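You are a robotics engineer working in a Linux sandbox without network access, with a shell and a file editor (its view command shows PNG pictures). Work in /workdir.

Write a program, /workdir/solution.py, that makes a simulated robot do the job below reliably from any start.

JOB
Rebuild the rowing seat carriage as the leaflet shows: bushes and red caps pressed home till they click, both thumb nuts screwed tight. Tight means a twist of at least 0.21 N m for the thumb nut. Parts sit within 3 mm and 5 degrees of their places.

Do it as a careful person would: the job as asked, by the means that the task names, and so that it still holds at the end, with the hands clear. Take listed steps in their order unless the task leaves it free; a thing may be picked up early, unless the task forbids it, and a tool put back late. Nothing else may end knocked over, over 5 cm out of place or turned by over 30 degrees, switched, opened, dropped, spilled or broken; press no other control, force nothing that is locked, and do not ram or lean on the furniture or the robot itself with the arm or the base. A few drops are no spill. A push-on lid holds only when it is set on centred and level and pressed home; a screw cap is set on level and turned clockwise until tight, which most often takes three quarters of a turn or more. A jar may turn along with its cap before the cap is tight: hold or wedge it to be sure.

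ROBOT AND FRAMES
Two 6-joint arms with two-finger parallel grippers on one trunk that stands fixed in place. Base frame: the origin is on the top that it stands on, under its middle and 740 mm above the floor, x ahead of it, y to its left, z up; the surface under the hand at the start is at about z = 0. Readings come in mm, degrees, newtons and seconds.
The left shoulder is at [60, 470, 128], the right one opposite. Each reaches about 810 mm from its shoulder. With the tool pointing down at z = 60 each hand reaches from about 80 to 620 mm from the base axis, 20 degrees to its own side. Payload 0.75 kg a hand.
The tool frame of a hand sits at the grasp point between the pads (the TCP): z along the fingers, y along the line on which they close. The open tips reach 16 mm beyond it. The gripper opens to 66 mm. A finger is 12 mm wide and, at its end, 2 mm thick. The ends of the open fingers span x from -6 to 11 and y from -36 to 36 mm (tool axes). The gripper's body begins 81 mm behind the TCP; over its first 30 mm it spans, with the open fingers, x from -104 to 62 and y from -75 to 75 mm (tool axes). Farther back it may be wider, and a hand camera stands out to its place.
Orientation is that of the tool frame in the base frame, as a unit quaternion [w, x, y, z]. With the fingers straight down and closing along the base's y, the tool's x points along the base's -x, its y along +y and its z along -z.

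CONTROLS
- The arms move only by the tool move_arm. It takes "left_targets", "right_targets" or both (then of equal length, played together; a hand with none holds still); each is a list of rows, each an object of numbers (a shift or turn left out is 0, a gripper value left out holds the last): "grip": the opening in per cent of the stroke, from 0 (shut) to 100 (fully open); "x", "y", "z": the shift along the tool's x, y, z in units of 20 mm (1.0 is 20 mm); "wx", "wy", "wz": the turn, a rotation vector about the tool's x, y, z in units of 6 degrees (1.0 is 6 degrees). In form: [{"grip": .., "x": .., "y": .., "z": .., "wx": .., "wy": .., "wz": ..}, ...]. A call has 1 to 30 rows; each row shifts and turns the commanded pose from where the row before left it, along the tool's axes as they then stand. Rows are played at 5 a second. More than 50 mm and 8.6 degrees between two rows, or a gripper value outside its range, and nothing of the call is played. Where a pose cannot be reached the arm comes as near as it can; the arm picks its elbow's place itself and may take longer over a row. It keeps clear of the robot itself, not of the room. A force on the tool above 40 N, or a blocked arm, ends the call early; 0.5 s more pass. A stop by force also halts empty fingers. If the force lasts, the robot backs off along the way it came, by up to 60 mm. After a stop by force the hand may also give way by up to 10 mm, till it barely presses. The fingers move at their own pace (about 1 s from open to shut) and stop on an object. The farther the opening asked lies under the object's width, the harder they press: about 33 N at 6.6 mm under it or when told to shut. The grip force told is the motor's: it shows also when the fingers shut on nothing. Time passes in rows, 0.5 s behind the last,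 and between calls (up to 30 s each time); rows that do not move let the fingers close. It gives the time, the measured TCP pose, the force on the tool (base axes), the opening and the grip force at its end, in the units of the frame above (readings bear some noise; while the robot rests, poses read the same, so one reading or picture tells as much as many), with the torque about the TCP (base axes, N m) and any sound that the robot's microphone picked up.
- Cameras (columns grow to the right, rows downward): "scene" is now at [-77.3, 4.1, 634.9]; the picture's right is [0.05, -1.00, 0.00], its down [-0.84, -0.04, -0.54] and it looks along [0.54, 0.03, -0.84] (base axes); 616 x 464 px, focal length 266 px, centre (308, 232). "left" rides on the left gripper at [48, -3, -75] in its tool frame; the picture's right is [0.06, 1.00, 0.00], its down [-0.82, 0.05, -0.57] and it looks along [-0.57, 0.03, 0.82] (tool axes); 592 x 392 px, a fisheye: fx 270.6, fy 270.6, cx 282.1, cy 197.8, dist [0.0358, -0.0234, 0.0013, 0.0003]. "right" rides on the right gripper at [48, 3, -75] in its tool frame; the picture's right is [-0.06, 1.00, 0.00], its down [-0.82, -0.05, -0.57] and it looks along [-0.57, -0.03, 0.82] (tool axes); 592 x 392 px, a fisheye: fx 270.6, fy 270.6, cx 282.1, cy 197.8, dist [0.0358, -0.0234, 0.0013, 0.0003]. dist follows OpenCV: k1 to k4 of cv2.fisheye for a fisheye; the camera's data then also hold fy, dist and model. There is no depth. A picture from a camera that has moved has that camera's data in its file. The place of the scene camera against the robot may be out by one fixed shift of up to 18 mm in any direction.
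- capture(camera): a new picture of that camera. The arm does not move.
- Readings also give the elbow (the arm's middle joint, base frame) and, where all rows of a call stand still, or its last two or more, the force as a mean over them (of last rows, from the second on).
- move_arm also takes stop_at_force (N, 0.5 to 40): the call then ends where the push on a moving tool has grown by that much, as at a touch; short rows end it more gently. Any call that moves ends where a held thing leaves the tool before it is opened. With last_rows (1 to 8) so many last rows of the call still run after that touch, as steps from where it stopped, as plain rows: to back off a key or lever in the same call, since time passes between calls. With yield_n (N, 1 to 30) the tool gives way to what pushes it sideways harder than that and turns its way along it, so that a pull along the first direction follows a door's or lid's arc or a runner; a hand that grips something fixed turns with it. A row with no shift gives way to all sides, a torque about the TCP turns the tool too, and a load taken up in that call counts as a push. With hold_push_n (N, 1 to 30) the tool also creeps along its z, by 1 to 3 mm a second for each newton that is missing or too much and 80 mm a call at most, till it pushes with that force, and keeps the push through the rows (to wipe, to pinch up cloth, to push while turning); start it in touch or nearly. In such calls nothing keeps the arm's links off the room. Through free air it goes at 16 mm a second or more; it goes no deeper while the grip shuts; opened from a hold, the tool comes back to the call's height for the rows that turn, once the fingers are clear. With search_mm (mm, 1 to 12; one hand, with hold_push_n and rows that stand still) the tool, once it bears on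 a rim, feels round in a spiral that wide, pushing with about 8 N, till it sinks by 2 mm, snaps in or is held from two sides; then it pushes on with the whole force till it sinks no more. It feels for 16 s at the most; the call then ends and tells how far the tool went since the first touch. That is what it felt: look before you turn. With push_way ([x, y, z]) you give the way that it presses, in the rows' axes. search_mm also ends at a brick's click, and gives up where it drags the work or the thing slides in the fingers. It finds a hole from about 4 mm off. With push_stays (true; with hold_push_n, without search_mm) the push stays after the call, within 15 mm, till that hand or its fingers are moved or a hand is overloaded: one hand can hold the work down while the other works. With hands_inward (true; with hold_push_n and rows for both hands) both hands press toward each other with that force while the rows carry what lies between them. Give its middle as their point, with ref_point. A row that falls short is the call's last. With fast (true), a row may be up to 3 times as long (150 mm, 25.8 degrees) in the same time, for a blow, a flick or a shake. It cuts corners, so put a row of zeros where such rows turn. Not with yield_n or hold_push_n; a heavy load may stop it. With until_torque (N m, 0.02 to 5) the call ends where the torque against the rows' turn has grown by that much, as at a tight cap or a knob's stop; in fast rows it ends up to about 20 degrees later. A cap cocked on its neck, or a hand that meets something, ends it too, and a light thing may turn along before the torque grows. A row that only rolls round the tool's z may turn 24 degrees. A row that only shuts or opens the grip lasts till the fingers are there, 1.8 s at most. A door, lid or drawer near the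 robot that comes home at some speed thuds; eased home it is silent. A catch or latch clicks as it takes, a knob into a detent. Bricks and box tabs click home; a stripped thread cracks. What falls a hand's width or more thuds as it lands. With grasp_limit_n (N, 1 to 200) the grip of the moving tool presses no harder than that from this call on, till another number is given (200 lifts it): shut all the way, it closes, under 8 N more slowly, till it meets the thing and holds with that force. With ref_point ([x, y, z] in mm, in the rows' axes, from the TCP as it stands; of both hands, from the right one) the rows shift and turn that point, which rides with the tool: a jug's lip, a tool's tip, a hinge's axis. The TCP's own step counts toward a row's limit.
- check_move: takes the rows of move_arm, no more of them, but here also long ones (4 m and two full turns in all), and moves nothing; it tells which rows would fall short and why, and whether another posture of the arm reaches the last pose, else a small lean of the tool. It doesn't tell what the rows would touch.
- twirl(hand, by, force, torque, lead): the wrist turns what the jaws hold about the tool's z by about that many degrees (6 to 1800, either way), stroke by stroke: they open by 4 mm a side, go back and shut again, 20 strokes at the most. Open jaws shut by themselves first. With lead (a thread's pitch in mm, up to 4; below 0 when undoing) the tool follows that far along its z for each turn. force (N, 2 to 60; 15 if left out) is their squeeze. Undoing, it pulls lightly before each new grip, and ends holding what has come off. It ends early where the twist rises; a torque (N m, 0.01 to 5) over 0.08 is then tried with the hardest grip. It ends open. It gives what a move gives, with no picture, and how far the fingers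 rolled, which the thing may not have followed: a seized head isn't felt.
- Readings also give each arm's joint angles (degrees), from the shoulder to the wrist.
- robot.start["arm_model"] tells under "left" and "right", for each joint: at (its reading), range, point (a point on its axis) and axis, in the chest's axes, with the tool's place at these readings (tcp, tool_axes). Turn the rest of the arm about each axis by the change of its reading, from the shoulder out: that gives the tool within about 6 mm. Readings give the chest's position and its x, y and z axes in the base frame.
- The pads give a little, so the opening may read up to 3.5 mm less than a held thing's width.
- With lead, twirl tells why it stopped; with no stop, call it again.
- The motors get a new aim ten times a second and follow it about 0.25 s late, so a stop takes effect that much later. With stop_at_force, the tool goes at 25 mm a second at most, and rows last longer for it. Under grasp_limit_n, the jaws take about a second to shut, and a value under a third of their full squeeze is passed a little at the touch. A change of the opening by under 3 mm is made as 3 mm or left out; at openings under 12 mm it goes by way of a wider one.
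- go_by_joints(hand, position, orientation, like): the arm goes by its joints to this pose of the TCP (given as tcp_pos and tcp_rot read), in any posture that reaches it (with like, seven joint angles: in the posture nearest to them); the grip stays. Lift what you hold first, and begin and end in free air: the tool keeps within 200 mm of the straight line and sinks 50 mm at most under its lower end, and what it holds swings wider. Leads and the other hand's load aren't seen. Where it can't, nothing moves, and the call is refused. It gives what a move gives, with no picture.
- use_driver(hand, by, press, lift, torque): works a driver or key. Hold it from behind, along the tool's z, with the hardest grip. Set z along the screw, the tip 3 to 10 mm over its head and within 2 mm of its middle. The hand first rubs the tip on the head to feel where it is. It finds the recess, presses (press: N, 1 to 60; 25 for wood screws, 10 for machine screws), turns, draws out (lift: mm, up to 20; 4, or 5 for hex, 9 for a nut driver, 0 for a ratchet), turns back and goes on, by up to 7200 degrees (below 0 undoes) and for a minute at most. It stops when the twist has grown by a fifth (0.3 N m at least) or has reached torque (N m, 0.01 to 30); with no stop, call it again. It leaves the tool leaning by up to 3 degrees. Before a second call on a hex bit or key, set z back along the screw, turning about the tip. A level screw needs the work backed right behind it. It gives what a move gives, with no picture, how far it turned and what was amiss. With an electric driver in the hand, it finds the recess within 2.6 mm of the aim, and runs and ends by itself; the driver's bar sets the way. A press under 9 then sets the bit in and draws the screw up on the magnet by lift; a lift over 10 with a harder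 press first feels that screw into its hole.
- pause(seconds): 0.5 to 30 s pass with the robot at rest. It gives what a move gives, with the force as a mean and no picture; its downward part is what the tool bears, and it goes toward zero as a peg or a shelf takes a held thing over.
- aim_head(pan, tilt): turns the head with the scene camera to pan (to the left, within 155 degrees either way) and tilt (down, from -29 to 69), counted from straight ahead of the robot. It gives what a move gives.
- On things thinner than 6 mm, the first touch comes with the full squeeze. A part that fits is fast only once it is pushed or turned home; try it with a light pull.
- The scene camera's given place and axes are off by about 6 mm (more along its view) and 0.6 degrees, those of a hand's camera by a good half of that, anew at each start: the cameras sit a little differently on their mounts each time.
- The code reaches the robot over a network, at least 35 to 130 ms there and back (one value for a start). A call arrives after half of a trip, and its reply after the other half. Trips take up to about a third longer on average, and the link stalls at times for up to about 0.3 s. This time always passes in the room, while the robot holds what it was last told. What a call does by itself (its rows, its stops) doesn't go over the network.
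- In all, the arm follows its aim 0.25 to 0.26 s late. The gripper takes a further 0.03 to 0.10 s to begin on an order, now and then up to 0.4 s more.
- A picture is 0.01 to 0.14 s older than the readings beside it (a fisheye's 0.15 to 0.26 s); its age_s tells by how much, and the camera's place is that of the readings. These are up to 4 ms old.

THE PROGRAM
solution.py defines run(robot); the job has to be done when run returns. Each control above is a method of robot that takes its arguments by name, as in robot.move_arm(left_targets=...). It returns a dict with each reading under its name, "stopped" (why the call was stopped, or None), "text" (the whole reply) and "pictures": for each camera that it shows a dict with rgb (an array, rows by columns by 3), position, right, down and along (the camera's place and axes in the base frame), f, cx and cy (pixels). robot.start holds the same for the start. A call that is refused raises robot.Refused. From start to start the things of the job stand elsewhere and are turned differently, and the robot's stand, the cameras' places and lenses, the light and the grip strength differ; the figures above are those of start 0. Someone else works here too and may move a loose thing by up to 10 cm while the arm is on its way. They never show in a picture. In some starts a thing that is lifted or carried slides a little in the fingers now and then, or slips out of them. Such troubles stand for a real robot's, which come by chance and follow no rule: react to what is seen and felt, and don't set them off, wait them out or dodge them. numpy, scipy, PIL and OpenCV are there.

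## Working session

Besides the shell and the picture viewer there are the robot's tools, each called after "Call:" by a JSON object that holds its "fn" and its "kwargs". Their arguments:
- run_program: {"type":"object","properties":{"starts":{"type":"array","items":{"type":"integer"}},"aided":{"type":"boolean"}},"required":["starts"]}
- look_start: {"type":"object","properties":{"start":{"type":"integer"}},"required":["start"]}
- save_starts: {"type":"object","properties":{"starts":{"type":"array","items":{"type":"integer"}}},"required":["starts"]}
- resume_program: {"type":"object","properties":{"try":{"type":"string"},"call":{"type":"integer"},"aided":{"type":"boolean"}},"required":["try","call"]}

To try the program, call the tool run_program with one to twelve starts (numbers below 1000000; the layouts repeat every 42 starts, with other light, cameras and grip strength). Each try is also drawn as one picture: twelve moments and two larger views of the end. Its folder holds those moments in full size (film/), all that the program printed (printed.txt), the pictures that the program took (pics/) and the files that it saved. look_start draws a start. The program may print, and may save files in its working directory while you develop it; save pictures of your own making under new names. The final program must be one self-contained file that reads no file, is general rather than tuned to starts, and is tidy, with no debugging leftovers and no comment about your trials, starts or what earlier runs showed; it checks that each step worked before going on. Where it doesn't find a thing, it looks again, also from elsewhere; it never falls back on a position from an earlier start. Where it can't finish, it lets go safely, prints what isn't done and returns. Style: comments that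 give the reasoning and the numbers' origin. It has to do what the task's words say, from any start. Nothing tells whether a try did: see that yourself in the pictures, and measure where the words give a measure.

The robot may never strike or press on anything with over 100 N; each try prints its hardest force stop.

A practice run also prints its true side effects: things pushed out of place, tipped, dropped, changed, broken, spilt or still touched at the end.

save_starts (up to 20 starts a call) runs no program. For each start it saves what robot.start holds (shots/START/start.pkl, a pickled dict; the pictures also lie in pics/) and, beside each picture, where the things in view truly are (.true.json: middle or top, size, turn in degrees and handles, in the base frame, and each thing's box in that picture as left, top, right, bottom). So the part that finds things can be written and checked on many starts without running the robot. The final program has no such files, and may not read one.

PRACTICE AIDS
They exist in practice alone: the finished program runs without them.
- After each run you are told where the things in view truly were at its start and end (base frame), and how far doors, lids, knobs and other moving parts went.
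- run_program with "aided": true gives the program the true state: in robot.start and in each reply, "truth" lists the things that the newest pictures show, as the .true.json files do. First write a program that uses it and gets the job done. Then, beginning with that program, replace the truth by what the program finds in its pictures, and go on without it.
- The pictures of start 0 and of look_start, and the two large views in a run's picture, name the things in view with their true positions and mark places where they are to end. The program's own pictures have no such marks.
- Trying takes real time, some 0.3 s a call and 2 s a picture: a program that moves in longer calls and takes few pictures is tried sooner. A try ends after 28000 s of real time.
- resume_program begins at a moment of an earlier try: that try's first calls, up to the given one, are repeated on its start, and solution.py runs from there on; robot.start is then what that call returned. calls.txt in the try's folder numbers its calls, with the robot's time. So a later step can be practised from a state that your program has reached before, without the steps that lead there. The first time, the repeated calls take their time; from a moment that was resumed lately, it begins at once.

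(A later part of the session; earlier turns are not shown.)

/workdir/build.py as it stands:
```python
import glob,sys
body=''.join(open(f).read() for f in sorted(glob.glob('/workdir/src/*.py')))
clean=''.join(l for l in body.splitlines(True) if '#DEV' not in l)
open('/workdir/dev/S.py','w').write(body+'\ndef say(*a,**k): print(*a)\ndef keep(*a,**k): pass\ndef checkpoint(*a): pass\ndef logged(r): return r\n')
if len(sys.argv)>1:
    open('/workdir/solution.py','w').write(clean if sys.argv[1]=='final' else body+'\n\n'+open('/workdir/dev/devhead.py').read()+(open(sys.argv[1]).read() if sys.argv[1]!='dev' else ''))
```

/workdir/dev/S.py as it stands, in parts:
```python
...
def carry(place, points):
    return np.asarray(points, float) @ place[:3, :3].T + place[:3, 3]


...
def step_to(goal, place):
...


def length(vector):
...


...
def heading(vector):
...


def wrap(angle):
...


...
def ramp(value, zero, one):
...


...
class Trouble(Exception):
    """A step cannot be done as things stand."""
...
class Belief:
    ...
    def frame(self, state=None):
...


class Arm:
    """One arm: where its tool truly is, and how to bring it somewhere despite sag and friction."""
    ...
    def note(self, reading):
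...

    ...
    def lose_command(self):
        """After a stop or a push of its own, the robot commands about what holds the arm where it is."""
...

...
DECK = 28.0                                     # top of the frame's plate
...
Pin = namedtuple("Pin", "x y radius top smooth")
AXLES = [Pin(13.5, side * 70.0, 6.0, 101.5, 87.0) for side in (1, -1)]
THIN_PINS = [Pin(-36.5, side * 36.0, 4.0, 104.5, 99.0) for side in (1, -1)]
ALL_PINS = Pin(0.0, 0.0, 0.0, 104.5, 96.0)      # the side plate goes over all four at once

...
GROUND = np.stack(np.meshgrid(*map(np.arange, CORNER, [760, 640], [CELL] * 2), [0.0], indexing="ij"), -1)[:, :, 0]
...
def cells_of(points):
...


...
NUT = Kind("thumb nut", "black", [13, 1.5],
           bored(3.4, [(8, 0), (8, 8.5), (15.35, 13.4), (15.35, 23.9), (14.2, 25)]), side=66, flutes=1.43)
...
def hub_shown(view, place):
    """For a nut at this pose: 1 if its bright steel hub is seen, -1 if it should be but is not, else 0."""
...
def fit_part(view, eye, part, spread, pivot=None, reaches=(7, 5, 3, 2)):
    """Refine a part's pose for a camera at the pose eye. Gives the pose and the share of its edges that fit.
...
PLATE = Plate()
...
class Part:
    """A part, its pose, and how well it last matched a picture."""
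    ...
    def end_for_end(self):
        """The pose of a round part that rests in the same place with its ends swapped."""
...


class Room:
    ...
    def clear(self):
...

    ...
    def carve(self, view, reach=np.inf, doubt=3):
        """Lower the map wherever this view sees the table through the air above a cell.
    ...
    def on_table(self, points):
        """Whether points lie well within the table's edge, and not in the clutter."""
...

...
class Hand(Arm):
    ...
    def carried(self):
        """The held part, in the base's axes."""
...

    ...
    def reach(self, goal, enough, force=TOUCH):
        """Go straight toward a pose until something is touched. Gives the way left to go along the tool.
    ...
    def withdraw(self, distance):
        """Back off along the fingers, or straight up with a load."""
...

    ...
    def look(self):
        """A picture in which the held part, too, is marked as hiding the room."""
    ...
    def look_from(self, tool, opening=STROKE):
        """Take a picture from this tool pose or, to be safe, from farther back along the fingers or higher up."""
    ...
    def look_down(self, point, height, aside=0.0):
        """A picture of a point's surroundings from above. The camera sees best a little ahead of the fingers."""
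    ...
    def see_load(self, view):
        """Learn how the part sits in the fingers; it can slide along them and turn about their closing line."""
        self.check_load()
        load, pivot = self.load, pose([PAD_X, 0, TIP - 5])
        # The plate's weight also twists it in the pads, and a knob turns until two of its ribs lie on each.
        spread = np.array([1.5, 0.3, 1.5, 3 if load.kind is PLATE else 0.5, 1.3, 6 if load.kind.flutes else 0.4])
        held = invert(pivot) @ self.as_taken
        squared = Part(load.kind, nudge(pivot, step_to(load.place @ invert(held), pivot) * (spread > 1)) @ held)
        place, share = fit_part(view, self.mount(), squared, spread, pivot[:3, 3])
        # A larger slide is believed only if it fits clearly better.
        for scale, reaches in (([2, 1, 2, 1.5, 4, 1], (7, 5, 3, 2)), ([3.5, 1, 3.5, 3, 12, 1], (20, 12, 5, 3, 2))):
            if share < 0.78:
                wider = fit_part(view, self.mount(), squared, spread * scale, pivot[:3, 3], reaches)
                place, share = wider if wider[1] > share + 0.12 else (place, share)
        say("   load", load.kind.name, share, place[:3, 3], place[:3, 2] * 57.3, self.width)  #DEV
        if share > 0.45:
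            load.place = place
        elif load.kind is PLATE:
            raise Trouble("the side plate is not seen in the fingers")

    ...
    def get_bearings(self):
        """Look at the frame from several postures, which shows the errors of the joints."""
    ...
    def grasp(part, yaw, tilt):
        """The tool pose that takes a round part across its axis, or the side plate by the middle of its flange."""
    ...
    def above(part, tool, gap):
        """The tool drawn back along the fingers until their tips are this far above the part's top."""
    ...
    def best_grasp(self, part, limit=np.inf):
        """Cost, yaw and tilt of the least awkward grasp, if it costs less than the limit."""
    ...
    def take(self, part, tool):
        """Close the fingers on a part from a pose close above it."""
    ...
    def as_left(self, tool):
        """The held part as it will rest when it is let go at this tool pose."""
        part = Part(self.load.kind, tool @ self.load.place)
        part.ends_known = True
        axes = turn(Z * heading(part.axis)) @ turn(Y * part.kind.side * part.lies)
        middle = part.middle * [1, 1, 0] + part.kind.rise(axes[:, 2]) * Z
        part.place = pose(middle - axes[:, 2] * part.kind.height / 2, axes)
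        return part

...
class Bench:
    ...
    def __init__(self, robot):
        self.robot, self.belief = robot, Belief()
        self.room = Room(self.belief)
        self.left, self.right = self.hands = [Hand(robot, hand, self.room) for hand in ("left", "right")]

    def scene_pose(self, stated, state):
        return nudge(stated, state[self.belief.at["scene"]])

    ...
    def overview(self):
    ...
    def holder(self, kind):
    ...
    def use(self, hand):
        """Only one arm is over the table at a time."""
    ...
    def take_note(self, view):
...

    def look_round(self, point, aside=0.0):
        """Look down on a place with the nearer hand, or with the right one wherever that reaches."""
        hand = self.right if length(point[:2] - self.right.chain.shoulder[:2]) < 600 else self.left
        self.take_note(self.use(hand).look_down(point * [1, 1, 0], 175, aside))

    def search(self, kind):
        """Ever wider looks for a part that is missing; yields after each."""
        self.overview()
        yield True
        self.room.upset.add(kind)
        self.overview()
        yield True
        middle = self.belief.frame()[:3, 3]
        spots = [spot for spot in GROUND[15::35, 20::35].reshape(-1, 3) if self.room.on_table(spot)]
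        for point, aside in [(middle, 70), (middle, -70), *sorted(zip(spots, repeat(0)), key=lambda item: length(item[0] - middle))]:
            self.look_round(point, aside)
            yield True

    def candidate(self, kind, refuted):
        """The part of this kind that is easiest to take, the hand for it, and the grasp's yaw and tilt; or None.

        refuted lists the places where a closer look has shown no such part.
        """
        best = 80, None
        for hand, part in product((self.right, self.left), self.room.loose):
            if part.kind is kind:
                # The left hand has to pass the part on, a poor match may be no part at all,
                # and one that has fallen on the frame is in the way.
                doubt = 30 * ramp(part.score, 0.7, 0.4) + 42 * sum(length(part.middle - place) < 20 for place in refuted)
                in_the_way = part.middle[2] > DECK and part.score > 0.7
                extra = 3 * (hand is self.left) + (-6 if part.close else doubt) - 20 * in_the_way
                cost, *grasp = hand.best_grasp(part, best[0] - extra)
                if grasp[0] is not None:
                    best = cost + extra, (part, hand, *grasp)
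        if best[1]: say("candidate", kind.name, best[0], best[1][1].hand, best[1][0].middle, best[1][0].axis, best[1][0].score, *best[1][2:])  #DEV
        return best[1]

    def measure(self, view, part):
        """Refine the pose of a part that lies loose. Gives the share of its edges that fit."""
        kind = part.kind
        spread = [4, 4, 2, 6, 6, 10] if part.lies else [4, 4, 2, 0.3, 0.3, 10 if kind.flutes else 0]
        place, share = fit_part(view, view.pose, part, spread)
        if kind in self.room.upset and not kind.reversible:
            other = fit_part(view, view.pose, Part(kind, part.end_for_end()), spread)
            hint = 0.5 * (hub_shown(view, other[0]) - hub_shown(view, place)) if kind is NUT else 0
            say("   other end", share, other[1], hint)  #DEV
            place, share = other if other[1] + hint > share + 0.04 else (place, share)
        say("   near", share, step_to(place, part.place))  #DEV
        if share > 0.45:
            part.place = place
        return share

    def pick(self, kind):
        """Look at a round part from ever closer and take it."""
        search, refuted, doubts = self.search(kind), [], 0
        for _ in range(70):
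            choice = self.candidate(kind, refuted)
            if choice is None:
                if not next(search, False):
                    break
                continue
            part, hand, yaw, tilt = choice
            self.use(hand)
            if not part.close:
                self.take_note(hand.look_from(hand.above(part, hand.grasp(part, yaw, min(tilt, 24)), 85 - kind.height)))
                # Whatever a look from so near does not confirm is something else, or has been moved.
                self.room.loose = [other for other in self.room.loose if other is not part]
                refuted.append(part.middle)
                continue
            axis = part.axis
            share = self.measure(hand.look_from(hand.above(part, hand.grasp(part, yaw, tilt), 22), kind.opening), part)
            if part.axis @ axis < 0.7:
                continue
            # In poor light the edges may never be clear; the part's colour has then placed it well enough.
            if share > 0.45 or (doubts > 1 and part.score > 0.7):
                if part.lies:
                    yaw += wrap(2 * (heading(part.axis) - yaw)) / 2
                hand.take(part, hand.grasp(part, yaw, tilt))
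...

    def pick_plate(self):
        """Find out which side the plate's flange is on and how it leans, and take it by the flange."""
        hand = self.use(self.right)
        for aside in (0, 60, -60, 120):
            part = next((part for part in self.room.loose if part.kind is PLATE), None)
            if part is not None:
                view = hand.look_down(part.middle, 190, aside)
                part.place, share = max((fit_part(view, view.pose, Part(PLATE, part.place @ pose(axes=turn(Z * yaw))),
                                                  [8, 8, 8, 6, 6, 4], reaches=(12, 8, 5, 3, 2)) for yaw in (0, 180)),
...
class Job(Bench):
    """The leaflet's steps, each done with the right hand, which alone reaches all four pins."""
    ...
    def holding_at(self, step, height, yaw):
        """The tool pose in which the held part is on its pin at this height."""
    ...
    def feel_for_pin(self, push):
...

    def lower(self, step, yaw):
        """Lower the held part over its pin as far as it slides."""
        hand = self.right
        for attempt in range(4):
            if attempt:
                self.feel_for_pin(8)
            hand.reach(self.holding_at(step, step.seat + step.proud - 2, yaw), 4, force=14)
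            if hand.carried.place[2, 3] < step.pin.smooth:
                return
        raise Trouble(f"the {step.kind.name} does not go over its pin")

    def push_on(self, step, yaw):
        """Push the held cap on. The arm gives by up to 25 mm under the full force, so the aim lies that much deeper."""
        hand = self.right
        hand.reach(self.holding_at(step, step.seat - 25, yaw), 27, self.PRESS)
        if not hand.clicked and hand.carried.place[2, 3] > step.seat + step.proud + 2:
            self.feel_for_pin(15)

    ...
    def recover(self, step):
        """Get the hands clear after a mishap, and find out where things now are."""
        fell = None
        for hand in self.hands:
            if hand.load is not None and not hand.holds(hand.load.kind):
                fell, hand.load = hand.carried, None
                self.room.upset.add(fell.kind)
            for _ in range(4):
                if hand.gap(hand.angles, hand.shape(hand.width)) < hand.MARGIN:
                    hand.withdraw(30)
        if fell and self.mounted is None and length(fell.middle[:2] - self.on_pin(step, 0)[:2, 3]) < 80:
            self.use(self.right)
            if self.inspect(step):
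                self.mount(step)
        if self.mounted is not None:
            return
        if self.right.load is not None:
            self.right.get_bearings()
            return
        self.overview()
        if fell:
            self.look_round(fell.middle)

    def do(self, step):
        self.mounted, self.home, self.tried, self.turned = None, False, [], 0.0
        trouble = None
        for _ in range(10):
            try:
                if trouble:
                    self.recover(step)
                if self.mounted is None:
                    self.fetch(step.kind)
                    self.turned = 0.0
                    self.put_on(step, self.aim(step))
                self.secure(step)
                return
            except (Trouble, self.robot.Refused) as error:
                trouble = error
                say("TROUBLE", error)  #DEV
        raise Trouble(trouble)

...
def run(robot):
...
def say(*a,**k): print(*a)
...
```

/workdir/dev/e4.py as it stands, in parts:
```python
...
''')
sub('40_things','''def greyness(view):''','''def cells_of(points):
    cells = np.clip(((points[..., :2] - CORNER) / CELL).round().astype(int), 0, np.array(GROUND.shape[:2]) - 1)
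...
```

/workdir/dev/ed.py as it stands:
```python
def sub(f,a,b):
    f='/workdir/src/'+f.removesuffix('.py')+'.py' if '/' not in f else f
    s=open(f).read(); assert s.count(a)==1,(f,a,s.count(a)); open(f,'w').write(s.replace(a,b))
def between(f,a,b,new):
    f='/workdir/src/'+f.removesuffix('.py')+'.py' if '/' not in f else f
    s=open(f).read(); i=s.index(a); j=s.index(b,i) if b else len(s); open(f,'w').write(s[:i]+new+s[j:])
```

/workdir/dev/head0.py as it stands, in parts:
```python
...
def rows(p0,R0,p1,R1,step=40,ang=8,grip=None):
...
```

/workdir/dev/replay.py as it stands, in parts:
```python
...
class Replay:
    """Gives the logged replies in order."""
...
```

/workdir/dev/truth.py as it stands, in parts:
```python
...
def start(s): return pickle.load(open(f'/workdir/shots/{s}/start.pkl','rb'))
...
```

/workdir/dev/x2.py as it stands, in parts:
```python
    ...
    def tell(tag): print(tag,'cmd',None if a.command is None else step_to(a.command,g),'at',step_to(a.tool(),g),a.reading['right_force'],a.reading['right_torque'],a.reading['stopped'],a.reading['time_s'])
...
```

View /workdir/tmp/a.png

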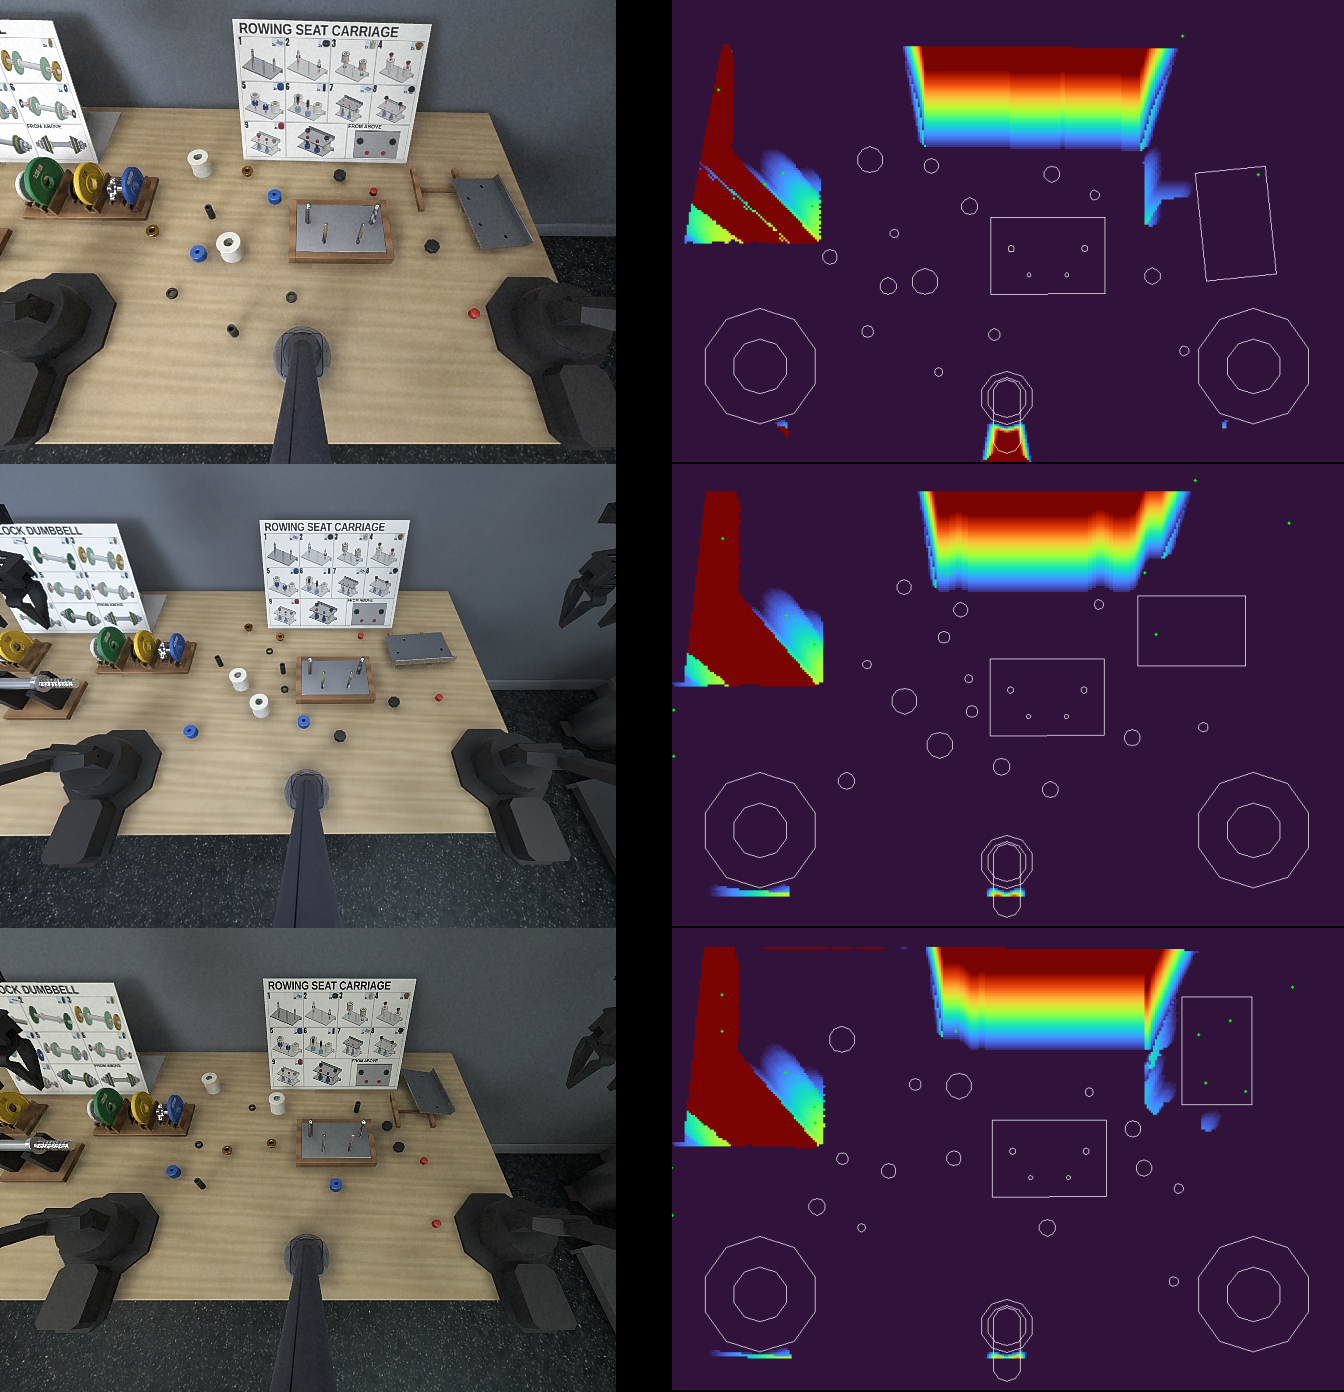

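```bash
cd /workdir/dev; cat > e5.py <<'E'
from ed import *
sub('70_job','''for hand in ("left", "right")]

    def scene_pose''','''for hand in ("left", "right")]
        self.failed = []        # the places where going for the wanted part has come to nothing

    def scene_pose''')
between('70_job','    def look_round','    def measure','''    def look_round(self, point, aside=0.0):
        """Look down on a place with the nearer hand, or with the right one wherever that reaches."""
        hand = self.right if length(point[:2] - self.right.chain.shoulder[:2]) < 600 else self.left
        view = self.use(hand).look_down(point * [1, 1, 0], 175, aside)
        # What seemed to be clutter from afar may turn out to be open table with the part on it.
        self.room.carve(view, 330)
        self.take_note(view)

    def search(self, kind):
        """Ever wider looks for a part that is missing; yields after each."""
        self.overview()
        yield True
        self.room.upset.add(kind)
        self.failed.clear()
        self.overview()
        yield True
        middle = self.belief.frame()[:3, 3]
        spots = [spot for spot in GROUND[15::35, 20::35].reshape(-1, 3) if self.room.on_table(spot)]
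        for point, aside in [(middle, 70), (middle, -70), *sorted(zip(spots, repeat(0)), key=lambda item: length(item[0] - middle))]:
            self.look_round(point, aside)
            yield True
        self.failed.clear()

    def failures(self, part):
        return sum(length(part.middle - place) < 20 for place in self.failed)

    def candidate(self, kind):
        """The part of this kind that is easiest to take, the hand for it, and the grasp's yaw and tilt; or None."""
        best = 80, None
        for hand, part in product((self.right, self.left), self.room.loose):
            if part.kind is kind and not (part.close and self.room.clutter[cells_of(part.middle)]):
                # The left hand has to pass the part on, a poor match may be no part at all,
                # and one that has fallen on the frame is in the way.
                doubt = 25 * self.failures(part) + (0 if part.sure else 30 * ramp(part.score, 0.7, 0.4))
                in_the_way = part.middle[2] > DECK and part.score > 0.75
                extra = 3 * (hand is self.left) + doubt - 8 * part.close - 20 * in_the_way
                cost, *grasp = hand.best_grasp(part, best[0] - extra)
                if grasp[0] is not None:
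                    best = cost + extra, (part, hand, *grasp)
        if best[1]: say("candidate", kind.name, best[0], best[1][1].hand, best[1][0].middle, best[1][0].axis, best[1][0].score, *best[1][2:])  #DEV
        return best[1]

''')
between('70_job','    def measure','    def pick_plate','''    def measure(self, view, part):
        """Refine the pose of a part that lies loose. Gives the share of its edges that fit."""
        kind = part.kind
        spread = [4, 4, 2, 6, 6, 10] if part.lies else [4, 4, 2, 0.3, 0.3, 10 if kind.flutes else 0]
        place, share = fit_part(view, view.pose, part, spread)
        if kind in self.room.upset and not (kind.reversible or part.ends_known):
            other = fit_part(view, view.pose, Part(kind, part.end_for_end()), spread)
            hint = 0.5 * (hub_shown(view, other[0]) - hub_shown(view, place)) if kind is NUT else 0
            say("   other end", share, other[1], hint)  #DEV
            place, share = other if other[1] + hint > share + 0.04 else (place, share)
        say("   near", share, step_to(place, part.place))  #DEV
        if share > 0.45:
            part.place = place
        return share

    def go_for(self, part, hand, yaw, tilt):
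        """One step toward a round part: a look from near, or a look from nearer still and the grasp.

        False if the step has shown nothing that is worth going on with.
        """
        kind, axis = part.kind, part.axis
        self.use(hand)
        if not part.close:
            self.take_note(hand.look_from(hand.above(part, hand.grasp(part, yaw, min(tilt, 24)), 85 - kind.height)))
            return part not in self.room.loose
        share = self.measure(hand.look_from(hand.above(part, hand.grasp(part, yaw, tilt), 22), kind.opening), part)
        if part.axis @ axis < 0.7:
            return True
        # A part that may lie any way is matched more easily by chance. In poor light the edges may
        # never be clear; the part's colour has then placed it well enough.
        if share < (0.62 if part.lies else 0.45) and not (self.failures(part) > 1 and part.score > 0.75):
            part.close = False
            return False
        if part.lies:
            yaw += wrap(2 * (heading(part.axis) - yaw)) / 2
        hand.take(part, hand.grasp(part, yaw, tilt))
        self.room.loose.remove(part)
        hand.withdraw(25)
        return True

    def pick(self, kind):
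        """Take a round part of this kind with either hand."""
        search = self.search(kind)
        for _ in range(80):
            choice, worthwhile = self.candidate(kind), False
            if choice is None:
                if next(search, False):
                    continue
                break
            try:
                worthwhile = self.go_for(*choice)
            finally:
                if not worthwhile:
                    self.failed.append(choice[0].middle)
                    if self.failures(choice[0]) > 1:
                        self.room.upset.add(kind)
            if self.holder(kind):
                return
        raise Trouble(f"no {kind.name} is found within reach")

''')
between('70_job','    def lower(self','    def push_on','''    def lower(self, step, yaw):
        """Lower the held part over its pin as far as it slides."""
        hand, plate = self.right, step.kind is PLATE
        bores = [[pin.x, pin.y, 0] for pin in AXLES + THIN_PINS] if plate else [[0, 0, 0]]
        for attempt in range(2 if plate else 4):
            if attempt:
                self.feel_for_pin(8)
            hand.reach(self.holding_at(step, step.seat + step.proud - 2, yaw), 4, force=10 if plate else 14)
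            if plate:
                # If it rests on the ends of the pins it twists in the pads, which only the camera can tell.
                hand.look()
            if carry(hand.carried.place, bores)[:, 2].max() < step.pin.smooth:
                return
        raise Trouble(f"the {step.kind.name} does not go over its pin")

''')
sub('40_things','Pin(0.0, 0.0, 0.0, 104.5, 96.0)','Pin(0.0, 0.0, 0.0, 104.5, 98.0)')
sub('60_hand','''            load.place = place
        elif load.kind is PLATE:''','''            load.place, load.close = place, True
        elif load.kind is PLATE and not load.close:''')
between('70_job','''        if self.mounted is not None:
            return
        if self.right.load''','    def do(self','''        if self.mounted is not None or self.holder(PLATE):
            return
        if self.right.load is not None and self.tried:
            self.right.get_bearings()
            return
        self.overview()
        if fell:
            self.look_round(fell.middle)

''')
sub('70_job','''self.tried, self.turned = None, False, [], 0.0
        trouble = None''','''self.tried, self.turned = None, False, [], 0.0
        self.failed, trouble = [], None''')
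E
python3 e5.py; cat > x8.py <<'E'
# forced drops: the fingers open a little in the middle of a carry
import random
_do,_play=Job.do,Arm.play
_plan={}
def _do2(job,step):
    r=_plan.setdefault('r',random.Random(int(abs(job.robot.start['left_tcp_pos'][0])*1000+job.robot.start['right_tcp_pos'][1]*10)))
    _plan['armed']=r.random()<DROP.get(step.kind.name,.5); _plan['skip']=r.choice([0,0,1])*(step.kind is PLATE)
    _do(job,step)
def _play2(h,rows,**o):
    if _plan.get('armed') and h.load is not None and not o and len(rows)>=(5 if h.load.kind is PLATE else 8):
        if _plan['skip']: _plan['skip']-=1; return _play(h,rows,**o)
        _plan['armed']=False; i=_plan['r'].randrange(1,min(len(rows),28)-1); rows=[dict(w) for w in rows[:i+2]]
        rows[i]['grip']=min((h.width+12)/.66,100)
        h.robot.move_arm(**{h.hand+'_targets':rows}); r=h.robot.move_arm(**{h.hand+'_targets':[{'grip':0}]})
        r['stopped']='the held thing left the tool'; h.note(r); h.lose_command(); say('DROP',h.load.kind.name,h.carried.middle); return False
    return _play(h,rows,**o)
Job.do,Arm.play=_do2,_play2
DROP={'side plate':0,'spacer ring':.35,'guide roller':.35,'spacer sleeve':.4,'thumb nut':.7,'push cap':.7,'bronze bush':.6,'seat roller':.6}
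E
cd ..; python3 build.py dev/x8.py; cd dev; cat > t60.py <<'E'
from replay import *
import S; S.say=lambda *a:print(*a)
R=Replay('020_start14',int(sys.argv[1]))
try: run(R)
except End: print('end',R.n)
E
python3 t60.py 60 | cut -c1-200 | tail -22
```

```text
   sees spacer ring [201.5   64.75   4.  ] 0 0.99;
candidate spacer ring -7.996827895499437 right [201.5   64.75   4.  ] [0. 0. 1.] 0.994841 75.1713117367143 0
   near 0.7058823529411765 [-0.42 -0.64  0.26  0.04 -0.02  0.  ]
   settle [1.71 1.1  1.22] [ 0.06 -0.5   0.12]
   settle [0.98 0.59 2.83] [-0.01 -0.41 -0.04]
   reach [-0.29  0.84 -0.39] [ 0.36 -0.14  0.11] [-1.1, -1.9, 7.6] 
   grip 20.9 32.6 [-0.9, -3.6, 4.3]
   load spacer ring 0.8974358974358975 [ 2.65 -0.11 17.33] [  0.55  -0.04 -57.3 ] 20.9
   load spacer ring 0.7435897435897436 [ 2.7  -0.09 17.21] [  0.32  -0.06 -57.3 ] 20.9
   frame right 1.0 74 [ 0.13  1.1   0.73 -0.08 -0.11  0.24]
   settle [0.68 0.22 0.98] [ 0.09 -0.35 -0.06]
   settle [0.53 0.42 0.98] [ 0.09 -0.19 -0.06]
   reach [  1.13   2.32 -67.1 ] [ 0.84 -0.6  -0.07] [-3.0, -5.4, -1.3] stopp
   reach [ 2.03  0.7  -4.78] [ 1.46 -1.44  0.48] [0.1, 1.2, 0.3] 
   reach [ 1.77  0.94 -3.63] [ 1.27 -1.39 -0.14] [5.5, 8.0, -0.3] 
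   check 0.7450980392156863 [-1.72 -1.43 -1.65  0.03  0.01  0.  ]
STEP 1 spacer ring
candidate spacer ring 3.0145613589248876 left [112.75 299.25   4.  ] [0. 0. 1.] 0.96711034 -72.79234030115656 0
   sees spacer ring [112.75 296.75   4.  ] 0 0.97;
candidate spacer ring -4.989155721459751 left [112.75 296.75   4.  ] [0. 0. 1.] 0.96903276 -73.02641231378938 0
   near 0.7941176470588235 [-1.08 -0.25 -1.03  0.    0.01 -0.  ]
end 60
```

```bash
cd /workdir/dev; cat > e6.py <<'E'
from ed import *
sub('70_job','''            return part not in self.room.loose
''','''            return any(other.close and other.kind is kind and length(other.middle - part.middle) < 30
                       for other in self.room.loose)
''')
sub('70_job','''            place, share = other if other[1] + hint > share + 0.04 else (place, share)
''','''            place, share = other if other[1] + hint > share + 0.04 else (place, share)
            part.ends_known = share > 0.62
''')
sub('60_hand','''        part.ends_known = True
''','''        part.ends_known = part.lies     # the ends of one that stands are easily told again
''')
E
python3 e6.py; cd ..; python3 build.py dev/x8.py; cd dev; python3 t60.py 60 | tail -2; rm -f ../runs/01[0-9]*/log.pkl; df -h /workdir | tail -1
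```

```text
   near 0.7941176470588235 [-1.08 -0.25 -1.03  0.    0.01 -0.  ]
end 60
/dev/vda        252G  3.4G   78G   5% /
```

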